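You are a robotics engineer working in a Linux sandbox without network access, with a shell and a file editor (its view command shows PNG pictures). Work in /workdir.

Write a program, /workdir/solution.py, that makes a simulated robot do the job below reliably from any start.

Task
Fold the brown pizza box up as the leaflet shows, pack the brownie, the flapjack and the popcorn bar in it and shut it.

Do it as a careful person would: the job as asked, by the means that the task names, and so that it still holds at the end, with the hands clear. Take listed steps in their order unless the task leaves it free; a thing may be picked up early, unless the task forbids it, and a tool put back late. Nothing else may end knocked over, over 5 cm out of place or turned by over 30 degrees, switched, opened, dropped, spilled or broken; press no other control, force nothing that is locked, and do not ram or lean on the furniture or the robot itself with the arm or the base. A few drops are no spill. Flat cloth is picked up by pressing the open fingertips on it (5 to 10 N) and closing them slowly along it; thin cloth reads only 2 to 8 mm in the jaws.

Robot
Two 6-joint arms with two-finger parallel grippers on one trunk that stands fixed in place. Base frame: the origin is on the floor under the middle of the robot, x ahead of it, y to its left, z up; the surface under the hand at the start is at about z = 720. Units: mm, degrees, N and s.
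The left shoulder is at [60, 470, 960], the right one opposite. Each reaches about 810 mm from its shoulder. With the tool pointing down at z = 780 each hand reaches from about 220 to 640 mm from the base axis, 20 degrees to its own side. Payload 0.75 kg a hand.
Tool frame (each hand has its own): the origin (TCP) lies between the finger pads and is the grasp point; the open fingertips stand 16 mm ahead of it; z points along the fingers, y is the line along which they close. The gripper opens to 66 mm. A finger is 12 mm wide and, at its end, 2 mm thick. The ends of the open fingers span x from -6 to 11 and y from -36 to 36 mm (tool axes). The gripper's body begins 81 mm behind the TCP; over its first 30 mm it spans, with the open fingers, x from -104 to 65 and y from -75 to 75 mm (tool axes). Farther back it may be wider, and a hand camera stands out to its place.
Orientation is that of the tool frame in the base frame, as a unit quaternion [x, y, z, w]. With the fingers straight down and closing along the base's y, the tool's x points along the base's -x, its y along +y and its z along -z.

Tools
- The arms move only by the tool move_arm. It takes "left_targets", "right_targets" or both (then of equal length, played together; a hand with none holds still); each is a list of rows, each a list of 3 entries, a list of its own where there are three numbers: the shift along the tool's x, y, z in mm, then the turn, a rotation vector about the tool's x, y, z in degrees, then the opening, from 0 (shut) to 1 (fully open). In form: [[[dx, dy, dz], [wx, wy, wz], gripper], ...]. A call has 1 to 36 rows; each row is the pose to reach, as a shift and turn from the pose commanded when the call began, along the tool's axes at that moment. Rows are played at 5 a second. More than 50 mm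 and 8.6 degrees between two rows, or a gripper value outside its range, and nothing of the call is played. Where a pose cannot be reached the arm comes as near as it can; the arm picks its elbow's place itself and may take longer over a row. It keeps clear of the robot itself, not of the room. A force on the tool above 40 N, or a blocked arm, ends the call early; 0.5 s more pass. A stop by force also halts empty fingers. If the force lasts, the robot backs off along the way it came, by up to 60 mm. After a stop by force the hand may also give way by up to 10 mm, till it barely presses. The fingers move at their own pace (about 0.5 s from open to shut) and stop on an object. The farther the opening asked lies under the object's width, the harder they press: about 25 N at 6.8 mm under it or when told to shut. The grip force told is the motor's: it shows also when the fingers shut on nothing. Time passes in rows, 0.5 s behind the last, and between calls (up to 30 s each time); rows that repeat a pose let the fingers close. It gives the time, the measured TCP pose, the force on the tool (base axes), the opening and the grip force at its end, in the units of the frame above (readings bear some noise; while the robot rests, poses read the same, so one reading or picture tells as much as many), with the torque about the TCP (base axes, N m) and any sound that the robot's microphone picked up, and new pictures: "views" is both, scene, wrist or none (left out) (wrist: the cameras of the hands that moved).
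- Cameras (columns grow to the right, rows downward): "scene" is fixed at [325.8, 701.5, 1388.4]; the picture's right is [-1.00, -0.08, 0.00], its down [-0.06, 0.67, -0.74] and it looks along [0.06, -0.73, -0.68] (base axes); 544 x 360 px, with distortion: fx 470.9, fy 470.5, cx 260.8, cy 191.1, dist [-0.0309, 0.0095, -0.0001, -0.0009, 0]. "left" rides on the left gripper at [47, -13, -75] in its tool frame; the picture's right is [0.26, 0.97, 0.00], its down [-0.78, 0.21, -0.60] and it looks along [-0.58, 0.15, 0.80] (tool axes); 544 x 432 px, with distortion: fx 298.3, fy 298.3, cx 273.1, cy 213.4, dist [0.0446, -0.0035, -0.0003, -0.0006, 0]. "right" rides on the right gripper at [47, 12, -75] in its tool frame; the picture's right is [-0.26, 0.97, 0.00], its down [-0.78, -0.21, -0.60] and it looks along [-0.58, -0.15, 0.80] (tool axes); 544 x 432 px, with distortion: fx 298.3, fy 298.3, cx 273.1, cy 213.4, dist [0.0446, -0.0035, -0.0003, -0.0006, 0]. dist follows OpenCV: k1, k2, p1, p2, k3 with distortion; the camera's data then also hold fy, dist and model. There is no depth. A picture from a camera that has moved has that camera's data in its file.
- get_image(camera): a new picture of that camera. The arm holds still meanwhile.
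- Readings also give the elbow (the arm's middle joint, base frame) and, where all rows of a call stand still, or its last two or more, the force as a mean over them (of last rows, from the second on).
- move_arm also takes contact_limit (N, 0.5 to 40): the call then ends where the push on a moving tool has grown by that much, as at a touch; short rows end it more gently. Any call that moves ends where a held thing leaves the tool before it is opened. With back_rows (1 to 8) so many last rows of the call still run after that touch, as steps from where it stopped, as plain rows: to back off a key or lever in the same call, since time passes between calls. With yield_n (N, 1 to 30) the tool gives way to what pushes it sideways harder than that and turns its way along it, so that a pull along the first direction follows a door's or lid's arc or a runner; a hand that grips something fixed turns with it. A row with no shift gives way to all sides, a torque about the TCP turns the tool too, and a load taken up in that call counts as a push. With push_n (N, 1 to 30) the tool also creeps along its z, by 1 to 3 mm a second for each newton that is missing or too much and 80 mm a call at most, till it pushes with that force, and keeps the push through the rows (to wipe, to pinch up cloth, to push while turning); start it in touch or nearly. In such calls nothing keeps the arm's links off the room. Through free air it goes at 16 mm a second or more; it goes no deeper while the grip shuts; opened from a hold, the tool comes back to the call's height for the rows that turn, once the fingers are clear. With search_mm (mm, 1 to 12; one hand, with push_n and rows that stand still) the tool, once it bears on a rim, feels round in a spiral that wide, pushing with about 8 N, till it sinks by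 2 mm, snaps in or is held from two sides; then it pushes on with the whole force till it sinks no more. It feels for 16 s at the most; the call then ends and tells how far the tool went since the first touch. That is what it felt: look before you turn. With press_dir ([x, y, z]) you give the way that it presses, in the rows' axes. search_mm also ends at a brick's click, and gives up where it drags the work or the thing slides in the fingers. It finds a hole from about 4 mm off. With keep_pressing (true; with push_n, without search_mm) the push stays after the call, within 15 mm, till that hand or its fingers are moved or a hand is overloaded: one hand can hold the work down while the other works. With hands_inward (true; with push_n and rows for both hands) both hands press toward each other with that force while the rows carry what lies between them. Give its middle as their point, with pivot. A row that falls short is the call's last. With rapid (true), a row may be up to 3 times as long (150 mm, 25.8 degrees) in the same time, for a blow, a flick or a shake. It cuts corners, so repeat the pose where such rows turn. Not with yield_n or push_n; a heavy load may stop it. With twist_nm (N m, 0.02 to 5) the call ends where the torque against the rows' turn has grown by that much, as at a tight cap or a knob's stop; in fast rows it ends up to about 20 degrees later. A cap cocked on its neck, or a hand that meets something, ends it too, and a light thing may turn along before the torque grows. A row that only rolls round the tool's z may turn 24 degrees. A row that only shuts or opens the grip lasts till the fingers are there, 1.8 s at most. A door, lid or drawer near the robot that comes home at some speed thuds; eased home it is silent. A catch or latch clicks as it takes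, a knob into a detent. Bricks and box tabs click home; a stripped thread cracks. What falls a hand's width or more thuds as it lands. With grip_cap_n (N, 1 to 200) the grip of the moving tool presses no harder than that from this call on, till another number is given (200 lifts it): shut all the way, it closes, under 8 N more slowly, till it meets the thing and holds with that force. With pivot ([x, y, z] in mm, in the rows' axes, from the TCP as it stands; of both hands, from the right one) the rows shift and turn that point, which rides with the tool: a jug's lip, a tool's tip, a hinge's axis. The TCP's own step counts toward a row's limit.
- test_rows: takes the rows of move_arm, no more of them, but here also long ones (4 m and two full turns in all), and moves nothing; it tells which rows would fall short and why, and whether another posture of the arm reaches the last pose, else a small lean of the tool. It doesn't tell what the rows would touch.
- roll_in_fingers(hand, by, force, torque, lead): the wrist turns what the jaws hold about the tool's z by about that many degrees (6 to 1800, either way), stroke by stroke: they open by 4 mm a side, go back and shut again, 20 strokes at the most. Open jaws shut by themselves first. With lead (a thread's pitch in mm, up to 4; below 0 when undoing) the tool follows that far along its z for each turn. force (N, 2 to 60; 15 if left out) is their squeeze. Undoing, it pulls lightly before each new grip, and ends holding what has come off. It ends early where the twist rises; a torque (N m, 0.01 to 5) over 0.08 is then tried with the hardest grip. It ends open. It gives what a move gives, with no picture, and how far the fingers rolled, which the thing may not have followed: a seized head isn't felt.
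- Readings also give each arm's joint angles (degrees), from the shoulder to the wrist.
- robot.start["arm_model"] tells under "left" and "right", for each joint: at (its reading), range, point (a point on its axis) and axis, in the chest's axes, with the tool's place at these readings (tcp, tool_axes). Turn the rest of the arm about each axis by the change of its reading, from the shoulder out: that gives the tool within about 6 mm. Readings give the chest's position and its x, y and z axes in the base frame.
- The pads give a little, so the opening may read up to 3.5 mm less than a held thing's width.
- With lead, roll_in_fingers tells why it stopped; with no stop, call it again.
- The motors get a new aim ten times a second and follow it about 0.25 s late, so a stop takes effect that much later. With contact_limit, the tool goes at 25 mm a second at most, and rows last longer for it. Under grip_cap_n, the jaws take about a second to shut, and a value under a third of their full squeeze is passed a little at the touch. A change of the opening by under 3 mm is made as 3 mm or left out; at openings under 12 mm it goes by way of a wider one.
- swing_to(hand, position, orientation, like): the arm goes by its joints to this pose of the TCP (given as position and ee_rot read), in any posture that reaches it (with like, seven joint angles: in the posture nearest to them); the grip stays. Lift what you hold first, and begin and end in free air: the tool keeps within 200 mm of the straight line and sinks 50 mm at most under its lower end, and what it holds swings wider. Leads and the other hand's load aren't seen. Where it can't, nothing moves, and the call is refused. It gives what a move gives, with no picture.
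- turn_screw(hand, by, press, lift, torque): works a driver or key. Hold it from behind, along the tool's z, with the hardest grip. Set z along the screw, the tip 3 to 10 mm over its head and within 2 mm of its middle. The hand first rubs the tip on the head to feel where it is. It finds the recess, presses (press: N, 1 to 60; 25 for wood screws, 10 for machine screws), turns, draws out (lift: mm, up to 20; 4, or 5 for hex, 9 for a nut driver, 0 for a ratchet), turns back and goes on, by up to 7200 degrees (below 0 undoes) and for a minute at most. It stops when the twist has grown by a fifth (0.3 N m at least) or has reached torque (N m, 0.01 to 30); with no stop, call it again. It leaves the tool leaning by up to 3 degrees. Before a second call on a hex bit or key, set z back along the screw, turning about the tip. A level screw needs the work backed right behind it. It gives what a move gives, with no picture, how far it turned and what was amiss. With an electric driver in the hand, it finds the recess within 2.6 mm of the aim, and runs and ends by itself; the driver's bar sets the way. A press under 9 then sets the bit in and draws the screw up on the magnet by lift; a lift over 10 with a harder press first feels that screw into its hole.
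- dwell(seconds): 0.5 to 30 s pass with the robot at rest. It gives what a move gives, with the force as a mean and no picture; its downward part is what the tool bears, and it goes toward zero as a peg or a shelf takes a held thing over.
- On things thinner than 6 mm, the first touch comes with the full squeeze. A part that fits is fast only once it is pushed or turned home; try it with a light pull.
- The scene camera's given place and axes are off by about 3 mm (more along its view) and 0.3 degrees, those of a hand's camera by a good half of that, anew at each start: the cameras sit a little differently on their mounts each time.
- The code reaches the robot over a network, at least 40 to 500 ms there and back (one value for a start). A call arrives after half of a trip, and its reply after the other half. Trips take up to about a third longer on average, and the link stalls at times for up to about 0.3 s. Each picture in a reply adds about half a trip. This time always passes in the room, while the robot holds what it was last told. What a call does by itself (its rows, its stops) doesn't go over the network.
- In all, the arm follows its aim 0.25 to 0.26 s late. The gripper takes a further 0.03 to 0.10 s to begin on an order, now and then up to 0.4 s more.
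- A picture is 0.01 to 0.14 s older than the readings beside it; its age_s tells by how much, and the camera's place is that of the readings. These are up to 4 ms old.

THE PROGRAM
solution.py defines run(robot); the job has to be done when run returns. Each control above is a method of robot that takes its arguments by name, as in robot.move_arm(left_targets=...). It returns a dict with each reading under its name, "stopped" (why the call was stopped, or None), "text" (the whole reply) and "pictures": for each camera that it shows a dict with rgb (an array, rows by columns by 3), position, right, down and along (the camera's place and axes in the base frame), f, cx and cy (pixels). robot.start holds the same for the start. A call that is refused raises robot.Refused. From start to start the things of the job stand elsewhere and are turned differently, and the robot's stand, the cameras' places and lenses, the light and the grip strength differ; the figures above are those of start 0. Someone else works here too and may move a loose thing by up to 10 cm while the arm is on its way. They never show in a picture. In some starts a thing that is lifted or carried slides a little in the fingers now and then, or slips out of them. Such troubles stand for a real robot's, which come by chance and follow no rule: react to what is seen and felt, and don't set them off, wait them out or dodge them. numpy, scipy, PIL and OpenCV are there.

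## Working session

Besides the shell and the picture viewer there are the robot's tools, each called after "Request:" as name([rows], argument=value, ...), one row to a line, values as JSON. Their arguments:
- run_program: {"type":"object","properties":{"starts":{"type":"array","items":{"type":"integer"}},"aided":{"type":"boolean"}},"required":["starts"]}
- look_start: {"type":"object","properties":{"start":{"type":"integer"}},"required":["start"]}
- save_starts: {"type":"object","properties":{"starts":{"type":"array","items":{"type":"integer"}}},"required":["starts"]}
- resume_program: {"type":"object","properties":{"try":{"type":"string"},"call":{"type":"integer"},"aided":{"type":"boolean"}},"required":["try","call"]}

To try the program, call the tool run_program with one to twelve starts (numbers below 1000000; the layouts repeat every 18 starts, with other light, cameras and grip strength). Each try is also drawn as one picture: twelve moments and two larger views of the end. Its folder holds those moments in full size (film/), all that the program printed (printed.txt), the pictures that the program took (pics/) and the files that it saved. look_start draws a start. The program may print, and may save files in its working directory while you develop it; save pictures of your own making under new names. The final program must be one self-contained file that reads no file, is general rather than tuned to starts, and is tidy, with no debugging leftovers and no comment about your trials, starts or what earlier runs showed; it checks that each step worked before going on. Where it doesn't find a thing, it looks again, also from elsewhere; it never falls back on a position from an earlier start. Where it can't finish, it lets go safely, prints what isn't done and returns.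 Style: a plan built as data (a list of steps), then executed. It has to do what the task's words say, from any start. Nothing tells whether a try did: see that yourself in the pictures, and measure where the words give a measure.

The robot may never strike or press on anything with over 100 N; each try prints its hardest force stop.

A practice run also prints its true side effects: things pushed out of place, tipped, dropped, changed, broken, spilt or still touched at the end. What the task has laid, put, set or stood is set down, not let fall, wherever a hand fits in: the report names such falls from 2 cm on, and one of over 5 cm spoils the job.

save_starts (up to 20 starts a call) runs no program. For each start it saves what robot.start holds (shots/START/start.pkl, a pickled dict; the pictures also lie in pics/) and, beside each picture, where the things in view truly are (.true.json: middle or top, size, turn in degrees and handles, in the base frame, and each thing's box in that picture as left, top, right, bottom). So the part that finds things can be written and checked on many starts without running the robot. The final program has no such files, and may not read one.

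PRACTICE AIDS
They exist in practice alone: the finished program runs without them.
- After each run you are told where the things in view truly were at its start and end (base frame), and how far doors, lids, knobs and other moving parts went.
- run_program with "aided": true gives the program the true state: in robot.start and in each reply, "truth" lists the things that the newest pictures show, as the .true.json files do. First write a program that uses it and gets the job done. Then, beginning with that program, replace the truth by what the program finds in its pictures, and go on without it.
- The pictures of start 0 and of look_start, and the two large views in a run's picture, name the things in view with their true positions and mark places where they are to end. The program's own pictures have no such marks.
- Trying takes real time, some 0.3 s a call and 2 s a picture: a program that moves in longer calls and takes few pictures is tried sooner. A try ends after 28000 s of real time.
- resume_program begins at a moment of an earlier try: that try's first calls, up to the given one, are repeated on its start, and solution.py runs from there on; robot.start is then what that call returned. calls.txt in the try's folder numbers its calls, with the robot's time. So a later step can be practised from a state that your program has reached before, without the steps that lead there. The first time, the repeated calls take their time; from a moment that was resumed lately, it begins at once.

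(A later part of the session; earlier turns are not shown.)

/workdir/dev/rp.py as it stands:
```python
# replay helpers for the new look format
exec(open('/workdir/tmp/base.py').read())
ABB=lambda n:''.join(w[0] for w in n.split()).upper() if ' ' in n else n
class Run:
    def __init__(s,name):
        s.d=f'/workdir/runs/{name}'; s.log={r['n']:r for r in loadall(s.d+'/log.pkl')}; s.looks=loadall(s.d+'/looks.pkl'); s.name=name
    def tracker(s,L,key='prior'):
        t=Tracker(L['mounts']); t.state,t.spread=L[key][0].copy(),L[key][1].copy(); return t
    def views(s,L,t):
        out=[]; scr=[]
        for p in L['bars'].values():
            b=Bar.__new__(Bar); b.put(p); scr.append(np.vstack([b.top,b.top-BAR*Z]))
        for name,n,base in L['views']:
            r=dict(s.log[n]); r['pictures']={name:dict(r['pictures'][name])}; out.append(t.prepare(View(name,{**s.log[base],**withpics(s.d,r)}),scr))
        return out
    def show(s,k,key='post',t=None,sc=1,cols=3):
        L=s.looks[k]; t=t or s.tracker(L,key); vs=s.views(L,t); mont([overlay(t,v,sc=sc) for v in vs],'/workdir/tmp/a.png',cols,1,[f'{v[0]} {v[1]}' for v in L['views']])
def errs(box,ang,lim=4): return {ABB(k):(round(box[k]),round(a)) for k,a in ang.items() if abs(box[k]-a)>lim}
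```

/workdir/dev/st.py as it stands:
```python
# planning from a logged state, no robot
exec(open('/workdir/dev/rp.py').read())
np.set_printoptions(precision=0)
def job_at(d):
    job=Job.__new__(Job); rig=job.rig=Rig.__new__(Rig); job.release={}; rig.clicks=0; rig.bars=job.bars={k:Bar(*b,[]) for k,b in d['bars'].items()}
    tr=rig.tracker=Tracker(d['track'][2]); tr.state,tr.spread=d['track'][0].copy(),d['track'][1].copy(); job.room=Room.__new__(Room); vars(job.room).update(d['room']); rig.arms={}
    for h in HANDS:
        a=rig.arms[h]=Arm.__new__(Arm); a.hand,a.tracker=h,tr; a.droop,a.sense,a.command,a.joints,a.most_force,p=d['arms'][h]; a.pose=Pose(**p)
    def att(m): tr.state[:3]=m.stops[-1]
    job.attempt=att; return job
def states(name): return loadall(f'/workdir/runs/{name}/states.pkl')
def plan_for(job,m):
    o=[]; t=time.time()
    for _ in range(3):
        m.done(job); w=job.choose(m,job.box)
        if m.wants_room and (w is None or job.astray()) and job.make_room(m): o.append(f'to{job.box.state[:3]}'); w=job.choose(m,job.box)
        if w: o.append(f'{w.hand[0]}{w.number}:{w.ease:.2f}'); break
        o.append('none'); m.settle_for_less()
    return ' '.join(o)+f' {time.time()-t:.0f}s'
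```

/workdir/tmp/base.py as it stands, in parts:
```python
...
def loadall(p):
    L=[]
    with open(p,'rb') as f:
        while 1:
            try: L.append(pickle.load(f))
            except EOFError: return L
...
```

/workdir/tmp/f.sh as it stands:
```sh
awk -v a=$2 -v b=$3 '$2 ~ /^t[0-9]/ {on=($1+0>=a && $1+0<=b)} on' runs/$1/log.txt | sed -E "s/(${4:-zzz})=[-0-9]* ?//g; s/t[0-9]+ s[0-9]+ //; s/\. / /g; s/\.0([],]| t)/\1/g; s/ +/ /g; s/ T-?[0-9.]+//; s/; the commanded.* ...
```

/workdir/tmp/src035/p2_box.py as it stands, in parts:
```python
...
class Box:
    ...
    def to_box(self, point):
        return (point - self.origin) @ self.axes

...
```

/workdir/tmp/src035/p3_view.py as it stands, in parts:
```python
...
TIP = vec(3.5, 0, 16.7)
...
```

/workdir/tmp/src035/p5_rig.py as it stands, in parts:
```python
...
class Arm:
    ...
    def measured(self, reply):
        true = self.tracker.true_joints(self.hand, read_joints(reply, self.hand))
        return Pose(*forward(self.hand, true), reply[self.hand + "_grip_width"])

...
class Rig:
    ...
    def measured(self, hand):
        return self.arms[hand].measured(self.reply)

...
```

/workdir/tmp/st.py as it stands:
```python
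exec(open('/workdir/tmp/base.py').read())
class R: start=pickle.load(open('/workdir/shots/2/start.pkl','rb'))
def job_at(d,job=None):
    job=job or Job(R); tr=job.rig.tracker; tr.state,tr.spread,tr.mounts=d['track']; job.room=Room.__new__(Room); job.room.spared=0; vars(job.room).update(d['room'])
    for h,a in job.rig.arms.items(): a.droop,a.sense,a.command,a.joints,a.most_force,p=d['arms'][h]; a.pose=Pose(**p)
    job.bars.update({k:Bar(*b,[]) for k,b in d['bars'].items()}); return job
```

```bash
cd /workdir && cat src/p6_plan.py; bash tmp/l.sh 035_start77 280 345 | cut -c1-150 | head -50; python3 tmp/v.py 035_start77 'scene_279*,left_284*,left_298*,scene_300*,right_299*,left_304*' 3 0.9
```

```text
# ------------------------------------------------- keeping clear of things

def fill(corners, step):
    """Points spread over a flat convex polygon and along its rim."""
    rim = np.vstack([np.linspace(a, b, int(np.linalg.norm(b - a) / step) + 1, endpoint=False)
                     for a, b in zip(corners, np.roll(corners, -1, 0))])
    middle = rim.mean(0)
    rings = int(np.linalg.norm(rim - middle, axis=1).min() / (1.5 * step))
    return np.vstack([rim] + [middle + (k + 0.5) / (rings + 0.5) * (rim[::2] - middle) for k in range(rings)])


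def wires(shape, step=20.0):
    """Points along the lines that join a shape's corners."""
    return np.vstack([np.linspace(a, b, int(np.linalg.norm(b - a) / step) + 2)
                      for i, a in enumerate(shape) for b in shape[:i] if np.isclose(a, b).sum() == 2] + [shape])


PANEL_POINTS = [fill(panel.corners, 15) for panel in PANELS]
BODY_BLOCKS = np.array([(shape.min(0), shape.max(0)) for shape in hand_shapes(0)[2:]])
BODY_POINTS = np.unique(np.vstack([wires(shape) for shape in hand_shapes(0)[2:]]), axis=0)
FINGER_FACES = np.unique(ConvexHull(finger_shape(1, 0)).equations.round(4), axis=0)
PLATFORM = np.vstack([fill(np.array([(x, y, 833) for x, y in ((130, -560), (186, -560), (186, 560), (130, 560))]), 18),
                      [(184, y, 812) for y in range(-560, 561, 16) if abs(y) > 150]])


def box_points(box):
    return np.vstack([points @ rot.T + shift for points, rot, shift in zip(PANEL_POINTS, box.rots, box.shifts)])


def arm_points(hand, pose):
    _, _, joints, axes = chain(hand, inverse(hand, pose.pos, pose.rot))
    around = 40 * np.array([axes[1], np.cross(axes[1], axes[3])])
    forearm = np.linspace(joints[2], joints[3], 8)[:, None] + np.vstack([around, -around])
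    local = np.vstack([BODY_POINTS, *hand_shapes(pose.opening)[:2]])
    return np.vstack([pose.pos + local @ pose.rot.T, *forearm])


def clearance(hand, pose, points, fingers=True):
    """The distance, up to 60 mm, between the points and the arm in this pose."""
    local = (points - pose.pos) @ pose.rot
    local = local[(abs(local - (-23, 0, -100)) < (150, 136, 176)).all(1)]
    outside = np.maximum(np.maximum(BODY_BLOCKS[:, :1] - local, local - BODY_BLOCKS[:, 1:]), 0)
    gap = np.sqrt((outside ** 2).sum(2).min(initial=3600))
    if fingers:
        local[:, 1] = abs(local[:, 1]) - pose.opening / 2
        gap = (local @ FINGER_FACES[:, :3].T + FINGER_FACES[:, 3]).max(1).min(initial=gap)
    elbow, wrist = chain(hand, inverse(hand, pose.pos, pose.rot))[2][2:4]
    high = points[points[:, 2] > wrist[2] - 100] - wrist
    along = np.clip(high @ (elbow - wrist) / FOREARM ** 2, 0, 1)
    return (np.linalg.norm(high - along[:, None] * (elbow - wrist), axis=1) - 45).min(initial=gap)


def some(poses):
    return poses[:2] + poses[:1:-max(len(poses) // 7, 1)][::-1]


class Room:
    """What stands around the box: points to keep the arms from, and the table that it takes up."""

    def __init__(self, surfaces, blank):
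        """The table is trusted only a little beyond where the blank lay on it."""
        self.points, self.last_y = np.vstack([PLATFORM, *surfaces]), box_points(blank)[:, 1].min() - 10
        self.least_x = np.clip(335, blank.origin[0] - 90, blank.origin[0] - 20)
        fence = np.linspace((0, self.last_y - 110, 0), (900, self.last_y - 110, 0), 90)
        self.taken, self.spared = cKDTree(np.vstack([fence, *surfaces])[:, :2]), 0

    def make_do(self):
        """Where the table is cramped, the box may come nearer to other things."""
        self.spared = min(self.spared + 5, 20)

    def gaps(self, box, places):
        """How far the box would lie from other things in each of these places."""
        outline = np.vstack([box.corners(panel.name) for panel in PANELS])
        outline = box.to_box(outline[ConvexHull(outline[:, :2]).vertices])
        outline = fill(outline - self.spared * np.sign(outline), 20)
        points = np.array([(outline @ turn(Z, yaw).T)[:, :2] + (x, y) for x, y, yaw in places])
        return self.taken.query(points, distance_upper_bound=30)[0].min(1)

    def ease(self, arm, poses, solid, card, other=(), least=-np.inf):
        """How freely the arm takes these poses; from 1 on it has all the room that it should have."""
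        ease = arm.leeway(poses) / 6
        for pose in some(poses):
            if ease <= least:
                break
            ease = min(ease, clearance(arm.hand, pose, solid) / 10, (pose.pos[1] - self.last_y) / 10,
                       clearance(arm.hand, pose, card, fingers=False) / 6,
                       ((BODY_POINTS @ pose.rot[2]).min() + pose.pos[2] - TABLE_Z) / 10,
                       clearance(arm.hand, pose, other) / 30 if len(other) else ease)
        return ease


def raised(hand, pose, height):
    """The pose lifted to at least this height, and drawn in if that takes it beyond reach."""
    pose = pose.but(Z * max(TABLE_Z + height - pose.pos[2], 0), push=(0, 0, 0))
    while inverse(hand, pose.pos, pose.rot)[2] < JOINT_LOW[2] + np.radians(5):
        pose = pose.but(5 * unit(SHOULDER[hand] - pose.pos) * (1, 1, 0))
    return pose


def route(arm, goal, points):
    """A way through free air to the goal, or None."""
    ends = np.array([arm.pose.pos, goal.pos])
    needed = np.array([clearance(arm.hand, pose, points) for pose in (arm.pose, goal)]) - 4
    for height in (0, 120, 180, 250, 330):
        start, end = (arm.attainable([pose, raised(arm.hand, pose, height)])[1] for pose in (arm.pose, goal))
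        for stops in ([start, end], [start, parked(arm.hand), end]):
            way = [start] + [pose for a, b in zip(stops, stops[1:]) for pose in arm.swing(a, b)] + [goal]
            poses = arm.attainable([arm.pose] + [a.toward(b, share) for a, b in zip([arm.pose] + way, way)
                                                 for share in np.linspace(0, 1, a.rows_to(b, 25) + 1)[1:]])[1:]
            if all(arm.reaches(pose) and clearance(arm.hand, pose, points)
                   > min(25, *(needed + 0.2 * np.maximum(np.linalg.norm(ends - pose.pos, axis=1) - 60, 0)))
                   for pose in poses):
                return way
    return None


def hand_rot(closing, lean=0.0, toward=0.0):
    """Fingers down and closing along one bearing, the hand then leaning toward another."""
    y = vec(cos(closing), sin(closing), 0)
    return turn(vec(-sin(toward), cos(toward), 0), lean) @ np.column_stack([np.cross(Z, y), y, -Z])


def parked(hand):
    if hand == "left":
        return Pose(vec(310, 300, 960), hand_rot(15), FULL_OPEN)
    return Pose(vec(330, -480, 1000), hand_rot(165), FULL_OPEN)


280 r36: e[0.8 1.1 -1.2] F[-2 0 3] g65.9/0.1 
281 r13: e[0.4 1.7 -1.2] F[-0 0 3] g65.9/0.0 
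282 l19: e[0.6 0.1 -3 ] F[-1 -0 4] g65.9/0.1 
285 r6: e[-2.9 0.3 2.2] F[4 3 4] g0.0/23.3 
286 z[2.6 2.6] r7: e[-1.8 -2.3 2.1] F[9 6 27] g0.0/22.0 
287 z[1.1 1.1] l8: e[1.9 2.5 -0.2] F[1 -5 4] g0.0/22.2 
288 l33: e[-2.6 -4.5 -4.1] F[2 -11 5] g49.7/0.0 
289 l4: e[-2.3 -3.2 -4.1] F[1 -10 5] g49.7/0.1 
290 l6: e[-2.1 -1.5 -3.6] F[2 -9 5] g43.6/0.1 
291 l8: e[-1.9 -0.2 -1.9] F[4 -13 3] g31.7/0.0 
292 z[2.9 2.9] r4: e[-3.4 -2.3 2.4] F[8 7 13] g0.0/22.6 
293 l5: e[-2.7 -2.6 -3.9] F[3 -15 4] g28.8/0.6 
294 l11: e[-2.9 -2.7 -3.4] F[2 -15 4] g29.2/0.3 
295 l10: e[2 2.2 0.5] F[-1 14 0] g0.0/23.4 
296 l11: e[-0.8 -2.9 -4.3] F[1 1 -4] g65.9/0.0 
297 r7: e[1.8 -3.4 0.8] F[0 -1 -5] g65.9/0.1 
301 r3: e[-0.4 1.5 -1.4] F[5 3 2] g65.9/0.0 
302 l12: e[0.1 3.2 4.6] F[-2 7 -5] g65.9/0.1 
305 r6: e[-1.4 -0.5 -0.9] F[3 2 5] g0.0/22.7 
306 z[2.7 2.7] r7: e[-2 -0 2.2] F[3 4 24] g0.0/22.6 
307 l8: e[-2 1.4 -0.4] F[2 -6 4] g40.0/0.1 
308 l16: e[-0.9 -4.6 -5.2] F[2 -9 3] g47.2/0.7 
309 l4: e[0.7 -3.6 -5.1] F[2 -10 2] g36.0/0.3 
310 l4: e[1.6 -2.7 -5.2] F[2 -10 4] g33.1/0.5 
311 l6: e[1.6 -2.7 -1.5] F[2 -13 3] g26.6/0.4 
312 z[3.4 3.4] r4: e[-2.7 -0.7 2.9] F[2 3 8] g0.0/23.1 
313 l5: e[1.9 -1.6 -4.6] F[4 -14 4] g29.5/0.1 
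314 l11: e[1.8 -1.4 -5 ] F[-2 5 2] g29.9/1.0 
315 l10: e[5.9 2.7 1.1] F[-2 15 -1] g0.0/22.2 
316 l11: e[3.9 -1.5 -5.8] F[0 0 -5] g65.9/0.1 
317 r7: e[0.8 -1.3 0.9] F[-1 -1 -4] g65.9/0.2 
321 r3: e[-0.3 1.3 -0.7] F[6 2 2] g65.9/0.0 
322 l12: e[-0.1 0.9 3.5] F[-3 8 -5] g65.9/0.0 
325 r6: e[0.4 0.2 0.6] F[4 2 4] g0.0/22.3 
326 z[2.6 2.6] r7: e[-1.4 -1 2 ] F[10 6 28] g0.0/22.7 
327 l8: e[-2.4 0 0.2] F[2 -5 4] g40.0/0.0 
328 l17: e[-0.3 -3.7 -4.9] F[1 -10 5] g47.2/0.9 
329 l4: e[0.3 -4.5 -4.6] F[1 -9 4] g35.3/0.8 
330 l4: e[-0.3 -3.2 -4.3] F[3 -10 4] g32.4/0.3 
331 l6: e[-1.4 -2.4 -1.2] F[3 -13 4] g25.9/0.6 
332 z[2.9 2.9] r4: e[-2.4 -1.7 2.3] F[3 4 10] g0.0/23.5 
333 l5: e[-1.7 -2.7 -3.9] F[3 -14 6] g28.8/0.0 
334 l11: e[-1.8 -2.7 -3.8] F[3 -12 4] g28.8/0.2 
335 l10: e[1 0.4 -0.7] F[-2 10 0] g0.4/29.2 
336 l11: e[-1.9 -2.9 -4.9] F[0 1 -6] g65.9/0.0 
337 r7: e[-0.5 -0.4 2.3] F[-2 -1 -6] g65.9/0.0 
341 l22: e[1.2 0.4 4.9] F[-4 6 1] g65.9/0.0 
342 r36: e[1.9 0.4 -4.9] F[7 4 2] g65.9/0.0 
343 r2: e[2.3 1.4 -4 ] F[8 4 2] g65.9/0.0 
345 r5: e[2.1 0.4 -3 ] F[7 3 4] g35.6/0.1 
```

View /workdir/tmp/a.png

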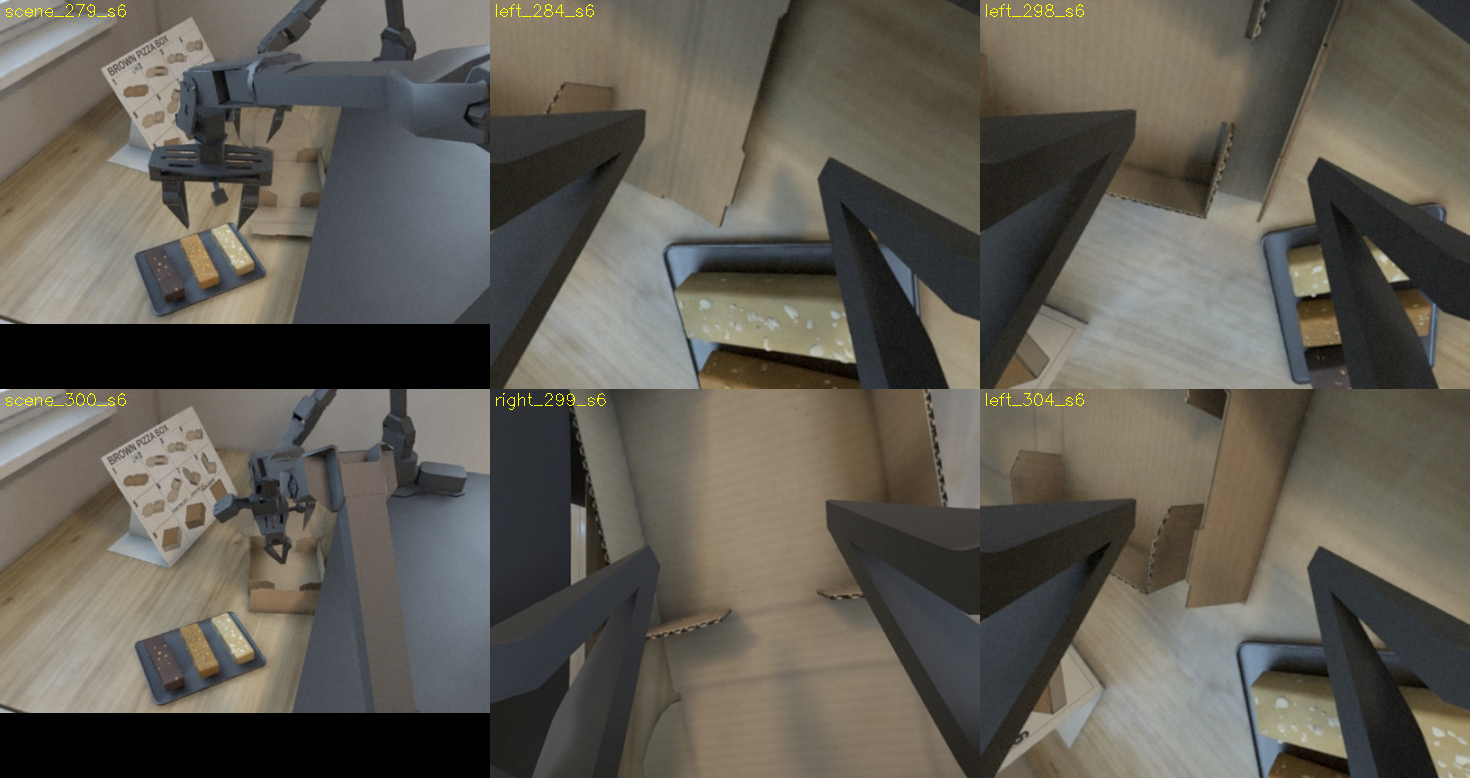

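```bash
cd /workdir && cat dev/mk.py; cat dev/aided.py 2>/dev/null | head -120; ls dev
```

```text
# mk.py aided FROM TO [RUN CALL]  : builds solution.py
import sys,glob,pickle,os
A=sys.argv[1:]; src=''.join(open(f).read() for f in sorted(glob.glob('/workdir/src/p*.py'))); res=None; extra=''
if len(A)>3:
    exec(open('/workdir/tmp/base.py').read()); L=[l for l in loadall(rundir(A[3])+'/states.pkl') if l['call']<=int(A[4])][-1]; res=pickle.dumps(L); print('resume at call',L['call'],L['tag'])
    extra='def measure_mount(v): pass\n'
src+=f'\nRESUME={res!r}\nSTEPS=({A[1]},{A[2]})\n'+extra+''.join(open(f'/workdir/dev/{n}.py').read() for n in('hook',A[0],'tail'))
src+='\n'+os.environ.get('X','')+'\n'
open('/workdir/solution.py','w').write(src); compile(src,'s','exec')

# ---- development logging (the truth is only written down)
def DUMP(f,**d):
    with open(f,'ab') as f: pickle.dump(d,f)
def OUT(*a):
    LOG('==',*a)
    with open('out.txt','a') as f: print(*a,file=f)
REC=[]; T0=time.time(); LIMIT=75*60; WATCHES={}; BY={}
_View=View.__init__
def view_init(s,name,reply):
    if name in reply.get('pictures',{}): _View(s,name,reply); s.n=reply['pictures'][name].get('n',0); s.base=REC[0].last_full
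View.__init__=view_init
_locate=Tracker.locate
def locate_logged(tr,views,ranges,slid,guesses=()):
    rec=REC[0]; pri=tr.state.copy(),tr.spread.copy(); t=time.process_time(); ok=_locate(tr,views,ranges,slid,guesses); f,n=tr.support(views).sum(1)
    LOG('     ',rec.looks,EST(tr),f'sup {f/(n+1e-9):.2f}/{n:.0f} {time.process_time()-t:.1f}s')
    if not ok: OUT(f'LOST@{rec.looks}/{slid}')
    DUMP('looks.pkl',views=[(v.name,v.n,v.base) for v in views],ranges=ranges,slid=slid,prior=pri,post=(tr.state.copy(),tr.spread.copy()),ang=dict(rec.ang),box=rec.box,mounts=tr.mounts,tag=Rec.tag,ok=ok,bars={n:b.place for n,b in rec.rig.bars.items()}); rec.looks+=1
    return ok
Tracker.locate=locate_logged
_blocate=Bar.locate
def blocate(b,view,reach,sure=.7):
    p=b.place; ok=_blocate(b,view,reach,sure); (LOG if ok else OUT)('bar',view.n,reach,ok,p,b.place-p,'%.2f'%b.sureness(view,b.place)); return ok
Bar.locate=blocate
_find=Pattern.find
def pfind(s,*a):
    r=_find(s,*a)
    if s in(TRAY,LEAFLET): LOG('tray' if s is TRAY else 'leaflet',r[0][0],'%.2f'%r[0][1])
    return r
Pattern.find=pfind
_attempt=Job.attempt
def attempt_logged(job,m):
    r=job.rig.robot; n=r.n; before=dict(r.ang); old=job.box; tr=job.rig.tracker; t=time.process_time()
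    if time.time()-T0>LIMIT: raise KeyError('time')
    DUMP('states.pkl',call=r.last_full,tag=Rec.tag,track=(tr.state,tr.spread,tr.mounts),arms={h:(a.droop,a.sense,a.command,a.joints,a.most_force,vars(a.pose)) for h,a in job.rig.arms.items()},room=vars(job.room),bars={k:(b.place,b.likeness.keywords['colour']) for k,b in job.bars.items()},ang=r.ang)
    try: _attempt(job,m)
    except Trouble as e:
        OUT(n,'!',e)
        if 'no room' in str(e) and m.tries<7: raise KeyError('no room')
        raise
    B=job.box; ch=[p.name for p in PANELS[1:] if abs(r.ang.get(p.name,0)-before.get(p.name,0))>2.5 or abs(B[p.name]-old[p.name])>6]
    OUT(n,type(m).__name__,*[B.state[:3].round()]*hasattr(m,'stops'),' '.join(f'{ABB(k)}={B[k]:.0f}'+(f'/{r.ang[k]:.0f}' if k in r.ang and abs(r.ang[k]-B[k])>2.5 else '') for k in ch),*[B.to_box(m.bar.origin)[:2].round()] if isinstance(m,Pack) else [])
Job.attempt=attempt_logged
def run(robot):
    cv2.setNumThreads(1); rec=Rec(robot); REC.append(rec); rec.looks=0; job=Job(rec); rec.rig=job.rig; Rec.tag='survey'; plan=build_plan()
    if RESUME:
        d=pickle.loads(RESUME); tr=job.rig.tracker; tr.state,tr.spread,tr.mounts=d['track']; rec.ang={**d['ang'],**rec.ang}; job.room=Room.__new__(Room); vars(job.room).update(d['room'])
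        for h,a in job.rig.arms.items(): a.droop,a.sense,a.command,a.joints,a.most_force,p=d['arms'][h]; a.pose=Pose(**p)
        job.bars.update({k:Bar(*b,[]) for k,b in d['bars'].items()}); job.look(CAMERAS,{})
    else: job.survey()
    for i in range(*STEPS):
        globals()['WATCH']=WATCHES.get(i)
        Rec.tag=f's{i}'; OUT(f'STEP {i} t{job.rig.reply["time"]:.0f}')
        try: job.carry_out(plan[i][1])
        except Trouble as e: OUT('FAILED',i,e); print('FAILED',i); job.let_go(); break
    OUT(f'END t{job.rig.reply["time"]:.0f} cpu{time.process_time():.0f}')
aided.py
e1.py
e2.py
e3.py
e4.py
e5.py
e6.py
e7.py
e8.py
flat0.py
hook.py
kin0.py
lib0.py
lib1.py
loc.py
lock.py
mk.py
oracle.py
pinch.py
replay.py
room.py
room2.py
rp.py
sim.py
st.py
tail.py
x0.py
```

```bash
cd /workdir && cat src/p5_rig.py
```

```text
# ---------------------------------------------------------- moving the arms

JOINT_FRICTION = np.radians([0.22, 0.65, 0.45, 0.15, 0.15, 0.35])
JOINT_STIFFNESS = vec(85, 360, 290, 85, 50, 10.4) * 1000
FRICTION_TORQUE = vec(0.6, 2.0, 2.8, 0, 0, 0) * 1000
MOST_ROWS, MOST_READ_FORCE = 36, 30.0


class Trouble(Exception):
    """A move or a step did not go as planned."""


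class Pose:
    """A true pose of a tool, the opening of its jaws and the force that it is to exert."""

    def __init__(self, pos, rot, opening, push=(0, 0, 0)):
        self.pos, self.rot, self.opening, self.push = pos, rot, opening, np.asarray(push, float)

    @staticmethod
    def at(box, tip, rot, opening, push=(0, 0, 0)):
        """The pose with the point between the fingertips at `tip`; all is given in the box frame."""
        return Pose(box.to_base(tip - rot @ TIP), box.axes @ rot, opening, box.axes @ push)

    def but(self, shift=(0, 0, 0), opening=None, push=None):
        return Pose(self.pos + shift, self.rot, self.opening if opening is None else opening,
                    self.push if push is None else push)

    def toward(self, other, share):
        return Pose(self.pos + share * (other.pos - self.pos), self.rot @ spin(share * rotvec(self.rot.T @ other.rot)),
                    self.opening + share * (other.opening - self.opening), self.push + share * (other.push - self.push))

    def rows_to(self, other, pace):
        angle = np.degrees(np.linalg.norm(rotvec(self.rot.T @ other.rot)))
        return int(max(np.linalg.norm(other.pos - self.pos) / pace, angle / min(2 + pace / 4, 6.5),
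                       np.linalg.norm(other.push - self.push) / 5)) + 1


class Arm:
    """Turns true poses into commands, allowing for reading errors, friction and the joints' softness."""

    def __init__(self, hand, tracker, reply):
        self.hand, self.tracker, self.most_force = hand, tracker, MOST_READ_FORCE
        self.droop = np.radians([0, 1.0, 0, 0, 0.2, 0])
        self.restart(reply, FULL_OPEN, None)

    def measured(self, reply):
        true = self.tracker.true_joints(self.hand, read_joints(reply, self.hand))
        return Pose(*forward(self.hand, true), reply[self.hand + "_grip_width"])

    def restart(self, reply, opening, command):
        """Takes the arm as it stands. A stop leaves it adrift, with a command that is known only roughly."""
        self.joints, self.sense, self.adrift = read_joints(reply, self.hand), np.zeros(6), command is None
        self.command = command or forward(self.hand, self.joints - self.droop)
        self.pose = self.measured(reply).but(opening=opening)

    def stopped(self, reply, why):
        if "force" in why and self.hand in why:
            self.most_force = max(self.most_force - 2, 22)
        self.restart(reply, self.pose.opening, None)

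    def readings_for(self, pose):
        return inverse(self.hand, pose.pos, pose.rot) - self.tracker.true_joints(self.hand, 0)

    def reaches(self, pose):
        """A joint that stands beyond its limit already may stay about there."""
        now, joints = self.readings_for(self.pose), self.readings_for(pose)
        return bool(np.all(joints > np.minimum(JOINT_LOW, now) - 0.01)
                    and np.all(joints < np.maximum(JOINT_HIGH, now) + 0.01))

    def attainable(self, path):
        """The path with the hand rolled back wherever the last joint would pass its limit."""
        rolls = np.unwrap([self.readings_for(pose)[5] for pose in path])
        backs = np.clip(rolls, min(JOINT_LOW[5], rolls[0]), max(JOINT_HIGH[5], rolls[0])) - rolls
        return [Pose(pose.pos, pose.rot @ spin(back * Z), pose.opening, pose.push) for pose, back in zip(path, backs)]

    def leeway(self, poses):
        """Degrees to the nearest limit of a joint along these poses."""
        pos, rot = np.array([pose.pos for pose in poses]), np.array([pose.rot for pose in poses])
        q = inverse(self.hand, pos.reshape(-1, 3), rot.reshape(-1, 3, 3)).reshape(*pos.shape[:-1], 6)
        q = np.unwrap(q - self.tracker.true_joints(self.hand, 0), axis=0)
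        return np.degrees(np.minimum(q - JOINT_LOW, JOINT_HIGH - q).min((0, -1)))

    def swing(self, start, goal):
        """The way to the goal along which all joints turn evenly."""
        a, b = (inverse(self.hand, pose.pos, pose.rot) for pose in (start, goal))
        shares = np.linspace(0, 1, int(np.degrees(abs(b - a).max()) / 12) + 2)[1:]
        return [Pose(*forward(self.hand, a + share * (b - a)), goal.opening) for share in shares]

    def rows(self, poses):
        start, axes = self.command
        rows = []
        for self.pose in poses:
            joints = self.readings_for(self.pose)
            self.sense = np.clip(self.sense + (joints - self.joints) / np.radians(0.15), -1, 1)
            self.joints = joints
            levers, push = jacobian(self.hand, joints, TIP)[:3].T, self.pose.push
            drag = np.linalg.pinv(levers) @ (self.sense * FRICTION_TORQUE)
            while np.linalg.norm(push + drag) > self.most_force and np.linalg.norm(push) > 10:
                push = 0.95 * push
            give = levers @ push / JOINT_STIFFNESS
            pos, rot = self.command = forward(self.hand, joints - self.droop + self.sense * JOINT_FRICTION + give)
            rows.append([((pos - start) @ axes).tolist(), np.degrees(rotvec(axes.T @ rot)).tolist(),
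                         float(np.clip(self.pose.opening / FULL_OPEN, 0, 1))])
        return rows

    def learn(self, reply):
        """Called at rest in free air: what the joints still lack is asked for from now on."""
        self.droop += 0.8 * (read_joints(reply, self.hand) - self.joints)


class Rig:
    """Both arms and the cameras."""

    def __init__(self, robot):
        self.robot, self.reply, self.clicks, self.bars = robot, robot.start, 0, {}
        self.tracker = Tracker({hand: measure_mount(View(hand, robot.start)) for hand in HANDS})
        self.arms = {hand: Arm(hand, self.tracker, robot.start) for hand in HANDS}

    def measured(self, hand):
        return self.arms[hand].measured(self.reply)

    def move(self, paths, pace=30.0, hold=0, free=False, carrying=False, checked=True, **options):
        """Plays a list of poses for each hand; the k-th poses of both are reached together."""
        poses = {hand: [self.arms[hand].pose] for hand in paths}
        for k in range(max(map(len, paths.values()))):
            legs = {hand: (poses[hand][-1], path[min(k, len(path) - 1)]) for hand, path in paths.items()}
            count = max(a.rows_to(b, pace) for a, b in legs.values())
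            for hand, (a, b) in legs.items():
                poses[hand] += [a.toward(b, (i + 1) / count) for i in range(count)]
        poses = {hand: self.arms[hand].attainable(path + path[-1:] * hold)[1:] for hand, path in poses.items()}
        for hand, path in poses.items():
            if checked and not all(map(self.arms[hand].reaches, path)):
                raise Trouble(f"the {hand} arm does not reach")
        while any(poses.values()):
            targets = {hand + "_targets": self.arms[hand].rows(path[:MOST_ROWS]) for hand, path in poses.items()}
            try:
                self.reply = self.robot.move_arm(**targets, **options)
            except self.robot.Refused as refusal:
                self.reply = {**self.reply, "stopped": str(refusal), "text": ""}
            self.clicks += self.reply["text"].count("click")
            stop = self.reply["stopped"] or ""
            if stop or "short" in self.reply["text"]:
                for arm in self.arms.values():
                    arm.stopped(self.reply, stop)
                if carrying or "left the tool" not in stop:
                    raise Trouble(f"a move was cut short ({stop})")
            row = re.search(r"row (\d+)", stop)
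            poses = {hand: path[int(row[1]) if row else MOST_ROWS:] for hand, path in poses.items()}
        for arm in (self.arms[hand] for hand in paths if free):
            if arm.adrift:
                self.swing(arm.hand, *arm.command)
            elif not arm.pose.push.any():
                arm.learn(self.reply)

    def swing(self, hand, pos, rot):
        """Rows count from the last command, so this gives the arm one that is known exactly."""
        try:
            self.reply = self.robot.swing_to(hand=hand, position=pos.tolist(),
                                             orientation=Rotation.from_matrix(rot).as_quat().tolist())
        except self.robot.Refused as refusal:
            raise Trouble(f"the {hand} arm cannot swing there") from refusal
        self.arms[hand].restart(self.reply, self.arms[hand].pose.opening, (pos, rot))

    def views(self, *cameras, screens=()):
        """These cameras' pictures, from the last reply if it has them."""
        replies = [self.reply if name in self.reply.get("pictures", {}) else self.robot.get_image(camera=name)
                   for name in cameras]
        screens = [*screens, *(np.vstack([bar.top, bar.top - BAR * Z]) for bar in self.bars.values())]
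        return [self.tracker.prepare(View(name, {**self.reply, **reply}), screens)
                for name, reply in zip(cameras, replies)]
```

```bash
cd /workdir && cat dev/hook.py | head -70; cat > tmp/lk.py <<'E'
exec(open('/workdir/tmp/st.py').read()); np.set_printoptions(precision=1)
import re as _re
def one(d):
    try: out=open(d+'/out.txt').read().split('\n')
    except: return ''
    R=loadall(d+'/log.pkl'); S=loadall(d+'/states.pkl'); o=''
    att=[l for l in out if _re.match(r'\d+ ',l)]
    calls=[int(l.split()[0]) for l in att]
    k6=[i for i,s in enumerate(S) if s['tag']=='s6']
    cr=sum('Crease' in l and 'top' in l for l in att); first=True; n=0
    for r in R:
        if r['tag']=='s6' and 'left' in r.get('want',{}):
            w=r['want']['left']
            o+=''
    return d[-11:]+' '+str(R[300].keys() if len(R)>300 else '')+str(R[288]['want'])
print(one('/workdir/runs/035_start77'))
E
python3 tmp/lk.py
```

```text
# ---- development recorder
import pickle, time, traceback
np.set_printoptions(precision=1, suppress=True, linewidth=200)
def LOG(*a):
    with open('log.txt','a') as f: print(*a,file=f)
SH={'front wall':'front','wall top':'top','inner wall':'inner','back wall':'back','lid':'lid','lid flap':'flap','right side':'near side','right front ear':'near front ear','right back ear':'near back ear','right lid wing':'near wing','left side':'far side','left front ear':'far front ear','left back ear':'far back ear','left lid wing':'far wing'}
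def ABB(n): return ''.join(w[0] for w in n.split()).upper() if ' ' in n else n
class Rec:
    tag=''; watch=None
    def __init__(s,robot):
        s.r=robot; s.start=robot.start; s.Refused=robot.Refused; s.n=0; s.rig=None; s.ang={}; s.box=None; s.things={}; s.last_full=0; s.note('start',robot.start,{})
    def note(s,name,r,k):
        o=''
        for p in r.get('pictures',{}).values(): p['n']=s.n
        if 'left_position' in r: s.last_full=s.n
        for t in r.get('pictures') and r.get('truth') or []: s.things[t['name']]=t
        if r.get('pictures') and r.get('truth'):
            T={t['name'][16:]:t for t in r['truth'] if t['name'].startswith('brown p')}
            if '' in T: o=f"TRUE {T['']['centre']} {T['']['yaw']%360} t{T['']['tilt']} "; s.box=vec(*T['']['centre'][:2],T['']['yaw']%360)
            for n,t in T.items():
                if n in SH: s.ang[SH[n]]=t['now']
            o+=' '.join(f"{ABB(SH[n])}={t['now']:.0f}" for n,t in T.items() if n in SH and abs(t['now'])>.6)
        e=''; want={}
        for h in HANDS:
            if h+'_targets' in k and s.rig:
                a=s.rig.arms[h]; B=s.rig.tracker.box.axes; want[h]=(a.command,a.joints,a.sense,a.droop.copy(),a.pose.push)
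                m=a.measured(r); tz=vec(*[min((m.pos+m.rot@vec(x,sg*m.opening/2,z))[2]-720 for x,z in((-1.6,16.3),(8,16.9))) for sg in(-1,1)])
                if tz.max()<8: e+=f"z{tz} "
                e+=f"{h[0]}{len(k[h+'_targets'])}: e{(a.measured(r).pos-a.pose.pos)@B} F{(vec(*r[h+'_wrist_force'])@B).round()} T{(vec(*r[h+'_torque'])@m.rot)[0]:.2f} g{r[h+'_grip_width']}/{r[h+'_gripper_force']} "
        extra=[l for l in r.get('text','').split('\n') if l and not l.startswith(('left_','right_','chest','time','left joints','right joints','taken','stops so'))]
        LOG(s.n,f"t{r.get('time',0):.0f}",Rec.tag,name[:3],e,o,('!! '+str(extra)[:200]) if r.get('stopped') or extra else '')
        d=dict(r,tag=Rec.tag,n=s.n,want=want,pictures={c:dict(p,rgb=None) for c,p in r.get('pictures',{}).items()},track=s.rig.tracker.state.copy() if s.rig else None)
        with open('log.pkl','ab') as f: pickle.dump(d,f)
        for c,p in r.get('pictures',{}).items(): cv2.imwrite(f'{c}_{s.n:03d}_{Rec.tag.replace(" ","")}.jpg',p['rgb'][...,::-1],[1,98,cv2.IMWRITE_JPEG_SAMPLING_FACTOR,cv2.IMWRITE_JPEG_SAMPLING_FACTOR_444])
    def __getattr__(s,name):
        def call(**k):
            if name=='move_arm' and Rec.watch: k['views']=Rec.watch
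            r=getattr(s.r,name)(**k); s.n+=1; s.note(name,r,k); return r
        return call
def EST(tr): b=tr.box; return f"EST {b.state[:3]} "+' '.join(f"{ABB(p.name)}={b[p.name]:.0f}" for p in PANELS[1:] if abs(b[p.name])>.6)
_reaches=Arm.reaches
def reaches_logged(self,pose):
    ok=_reaches(self,pose)
    if not ok: Arm.last_miss=(Rec.tag,self.hand,np.degrees(self.readings_for(pose)))
    return ok
Arm.reaches=reaches_logged

_move=Rig.move; WATCH=None
def move_watched(self,paths,**k):
    global MOST_ROWS
    if WATCH and not k.get('free') and (max(map(len,paths.values()))>4 or Rec.tag=='s6' and 'left' in paths): MOST_ROWS,Rec.watch=WATCH
    try: return _move(self,paths,**k)
    finally: MOST_ROWS,Rec.watch=36,None
Rig.move=move_watched
035_start77 dict_keys(['stopped', 'text', 'taken', 'truth', 'pictures', 'tag', 'n', 'want', 'track']){'left': ((array([279.5, -16.6, 791.1]), array([[-1. , -0.2, -0. ],
       [-0.1,  0.7, -0.7],
       [ 0.2, -0.6, -0.8]])), array([-1. ,  0.6,  1.8, -1.4,  0.4,  0. ]), array([-1.,  1., -1.,  1., -1., -1.]), array([-0.,  0.,  0., -0., -0.,  0.]), array([ 0.4, -1.6, -3. ]))}
```

```bash
cd /workdir && cat > tmp/lk.py <<'E'
exec(open('/workdir/tmp/st.py').read()); np.set_printoptions(precision=1)
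job=None
def one(d):
    global job
    try: out=open(d+'/out.txt').read().split('\n')
    except: return ''
    Rr=loadall(d+'/log.pkl'); S=loadall(d+'/states.pkl'); L=loadall(d+'/looks.pkl'); o=[]
    cr=[l.split('top=')[1].split()[0].split('/')[-1] for l in out if 'Crease' in l and 'top=' in l]
    txt={int(l.split()[0]):l for l in open(d+'/log.txt') if l[0].isdigit()}
    for n,l in txt.items():
        if ' s6 mov' in l and re.search(r' l\d+:',l) and ' r7:' in txt.get(n-1,'') and 'z[' in txt[n-1] and ' l' in txt[n+1] and 'mov' in txt[n+1]:
            s=[s for s in S if s['call']<n][-1]; job=job_at(s,job); tr=job.rig.tracker; tr.state=Rr[n]['track']; B=job.box
            lk=[x for x in L if x['views'][0][1]<n][-1]; nx=[x for x in L if x['views'][0][1]>n]; A=lk['ang']
            m=job.rig.arms['left'].measured(Rr[n]); rot=B.axes.T@m.rot; tip=B.to_box(m.pos+m.rot@TIP)
            lean=np.degrees(np.arctan2(rot[1,2],-rot[2,2])); pitch=np.degrees(np.arcsin(rot[0,2]))
            o.append(f"{d[-11:]} {n} cr{','.join(cr)} true {A['front']:.0f},{A['top']:.0f},{A['inner']:.0f} est {B['front']:.0f},{B['top']:.0f},{B['inner']:.0f} at{B.state[:3].round()} lean{lean:.0f} p{pitch:.0f} x{rot[0,0]:.0f} tip{tip} "+re.search(r'l\d+: e\[[^]]*\]',txt[n+1])[0]+(f" -> {nx[0]['ang']['front']:.0f},{nx[0]['ang']['top']:.0f},{nx[0]['ang']['inner']:.0f}" if nx else ''))
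    return '\n'.join(o[:2])
for d in sorted(glob.glob('/workdir/runs/03[345]_*')): print(re.sub(' +',' ',one(d)).replace('. ',' ').replace('_start',':'))
E
python3 tmp/lk.py
```

```text
033:36 252 cr10,13 true -0,15,0 est 0,13,0 at[366 -75 182.] lean26 p-0 x1 tip[ -2.1 -205.4 3 ] l33: e[ 1.8 0.1 -3.3] -> 90,80,99
033:37 263 cr0,9,11 true -0,13,-1 est 0,12,0 at[310 -90 170.] lean26 p-0 x1 tip[ 19.8 -204.1 1.7] l34: e[ 1.1 -0.3 -1.1] -> 90,84,95
033:38 220 cr3 true 0,3,10 est 0,12,0 at[391 35 170.] lean26 p-0 x1 tip[ -2.7 -206 3 ] l34: e[ 3 0.9 -1.1] -> 90,80,99
033:40 238 cr9,15 true 0,15,-0 est 0,12,0 at[ 339 -131 170.] lean26 p-12 x1 tip[ 20.7 -204 1.7] l33: e[ 1.3 -1.4 -1.3] -> 90,81,98
033:41 307 cr6,11,14,17 true -0,17,-1 est 0,12,0 at[ 391 -107 153.] lean26 p-12 x1 tip[ 19.3 -205.8 1 ] l34: e[ 0.9 0.4 -0.8] -> 90,82,97
033:42 257 cr12 true -0,10,-1 est 0,11,0 at[372 -37 184.] lean26 p0 x1 tip[ -1.3 -204.3 2 ] l32: e[-1.3 -2.6 -3.8] -> 90,80,99
033:44 255 cr6,10,13 true -1,13,-1 est 0,11,0 at[ 310 -110 164.] lean26 p-0 x1 tip[ 20.3 -206.1 0.6] l33: e[ 0.3 -2 -2.3] -> 89,87,92
033:45 218 cr3,11 true -0,11,-1 est 0,10,0 at[351 -79 181.] lean26 p-0 x1 tip[ 17.9 -206.7 1.7] l33: e[ 2.1 -0.3 -2.7] -> 89,89,90
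033:48 238 cr3 true -0,3,14 est 0,12,0 at[385 -54 187.] lean26 p-0 x1 tip[ -0.5 -206.2 0.4] l34: e[-1.3 -3.6 -2.8] -> 90,80,99
033:49 270 cr9,14 true 0,14,-0 est 0,13,0 at[ 339 -110 181.] lean26 p-0 x1 tip[ 20.7 -204.3 2.4] l33: e[-0.9 -1.9 -3.6] -> 90,80,99
033:50 266 cr7,11,18 true 0,18,0 est 0,15,0 at[321 -68 200.] lean26 p12 x1 tip[ -1.9 -202.1 2.1] l33: e[ 0.2 -1.9 -2.3] -> 89,90,89
033:52 216 cr8 true -0,8,5 est 0,14,0 at[404 -17 201.] lean26 p12 x1 tip[ -1.5 -204.2 3 ] l34: e[-0.5 -1.7 -1.7] -> 89,93,86
034:55 332 cr2,11 true -0,11,-1 est 0,11,0 at[283 -97 177.] lean26 p-0 x1 tip[ -1.5 -204.7 2.7] l32: e[-0.9 -1.8 -2 ] -> 90,80,99
034:56 202 cr9,13 true -0,13,-1 est 0,12,0 at[389 -27 170.] lean26 p-0 x1 tip[ -2.1 -203.7 3.5] l34: e[-1 -2.3 -1.3] -> 90,81,98
034:57 265 cr6,11 true -0,10,-1 est 0,10,0 at[337 -56 188.] lean26 p-0 x1 tip[ -1.9 -204.5 3.4] l32: e[ 0 -3.3 -3.3] -> 90,82,97
034:58 268 cr4,7,10,14 true 0,14,-1 est 0,12,0 at[ 339 -133 170.] lean26 p-12 x1 tip[ 20.2 -203.9 1.8] l33: e[-0 -1.6 -2.7] -> 90,80,99
034:59 271 cr5,11,20 true 0,20,0 est 0,18,0 at[ 288 -150 164.] lean26 p-12 x1 tip[ 19.9 -201.6 1.3] l32: e[-1 -2.6 -0.9] -> 90,80,99
034:60 212 cr7,9 true -0,9,2 est 0,11,0 at[371 -34 182.] lean26 p0 x1 tip[ -1.4 -204.2 1.9] l34: e[ 1.7 -0.8 -0.7] -> 90,80,99

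034:64 193 cr4,7,8,12 true -0,12,-1 est 0,11,0 at[387 -44 180.] lean26 p-0 x1 tip[ -1.5 -204.7 1.5] l32: e[-0.4 -2 -1.7] -> 90,80,99
034:65 195 cr10 true -0,10,2 est 0,9,0 at[348 -53 176.] lean26 p-1 x1 tip[ -3.2 -205.5 2.5] l34: e[ 2.3 -1 -2.5] -> 90,81,98
034:69 340 cr6,10,13 true 0,14,4 est 0,14,0 at[336 -54 202.] lean26 p12 x1 tip[ 0.9 -201.9 2.6] l33: e[-1.3 -0.9 -0.6] -> 90,81,98
034:70 315 cr4 true -0,8,-1 est 0,8,0 at[410 -26 205.] lean26 p12 x1 tip[ -2.4 -204.1 2.7] l35: e[ 0.5 -3 -3 ] -> 90,81,98
034:71 290 cr6,14 true -0,14,-0 est 0,10,0 at[ 346 -114 212.] lean11 p12 x1 tip[ -21.1 -206 2.5] l34: e[ 1.6 -2.6 -3.8] -> 90,80,99
035:72 367 cr3,11,15 true -0,16,0 est 0,14,0 at[351 -37 188.] lean26 p-0 x1 tip[ -1.2 -205.1 2.3] l33: e[ 1.4 -1.9 -3.2] -> 90,80,99
035:73 343 cr8,9,14 true -0,13,5 est 0,15,0 at[323 -92 176.] lean26 p0 x1 tip[ 21.8 -203.6 1.3] l32: e[-0.6 -1 -2.6] -> 90,80,99
035:77 287 cr7,9,15 true 0,15,-0 est 0,14,0 at[ 274 -112 194.] lean26 p12 x1 tip[ -18 -200.8 1.7] l33: e[-2.6 -4.5 -4.1] -> -0,96,13
035:77 307 cr7,9,15 true -0,96,13 est 2,60,55 at[ 276 -106 194.] lean36 p12 x1 tip[ -22 -160.5 22.7] l16: e[-0.9 -4.6 -5.2] -> -0,96,13
035:78 257 cr5,10,12 true -0,10,-1 est 0,11,0 at[370 -47 182.] lean26 p-1 x1 tip[ -3.2 -206.1 5.1] l32: e[ 1.4 -1 -3.2] -> 90,80,99
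035:79 233 cr6 true -0,6,4 est 0,10,0 at[382 7 172.] lean26 p-0 x1 tip[ -2.1 -206.1 2.6] l33: e[ 0.4 -3.2 -1.7] -> 90,81,98
035:80 247 cr8,13,18 true 0,18,0 est 0,16,0 at[ 304 -109 165.] lean26 p0 x1 tip[ 20.3 -201.8 1.5] l32: e[-0.4 -0.2 -1.4] -> 90,80,99
035:81 356 cr4,9,12 true -0,12,3 est 0,12,0 at[372 -90 164.] lean26 p-12 x1 tip[ 0.1 -203.2 1.8] l33: e[ 0.3 -0.8 -2.9] -> 90,82,97

035:85 247 cr9,17 true 0,17,0 est -0,14,0 at[ 338 -111 182.] lean26 p-0 x1 tip[ 19.3 -204 1.1] l33: e[-0.9 -1.2 -2.8] -> 90,80,100
035:86 300 cr4,9,15 true -0,15,-1 est 0,12,0 at[321 -67 201.] lean26 p12 x1 tip[ -22.8 -205.2 2.2] l34: e[ 1.4 -2.3 -3.6] -> 90,80,99
035:88 275 cr6 true -1,8,-0 est 0,9,0 at[405 -20 206.] lean26 p12 x1 tip[ -2.5 -202.8 3.6] l34: e[ 1.5 -1.7 -1.6] -> 90,80,99
035:89 355 cr5,9 true -0,9,-1 est 0,11,0 at[ 345 -112 212.] lean16 p12 x1 tip[ -20.2 -205.3 1.5] l34: e[-2.2 -7.8 -3.4] -> 12,67,1
035:89 381 cr5,9 true 12,67,1 est 15,93,84 at[331 -96 213.] lean26 p12 x1 tip[ -20.1 -125.7 10.4] l13: e[ 0.1 -14.1 -5.1] -> 12,67,2
```

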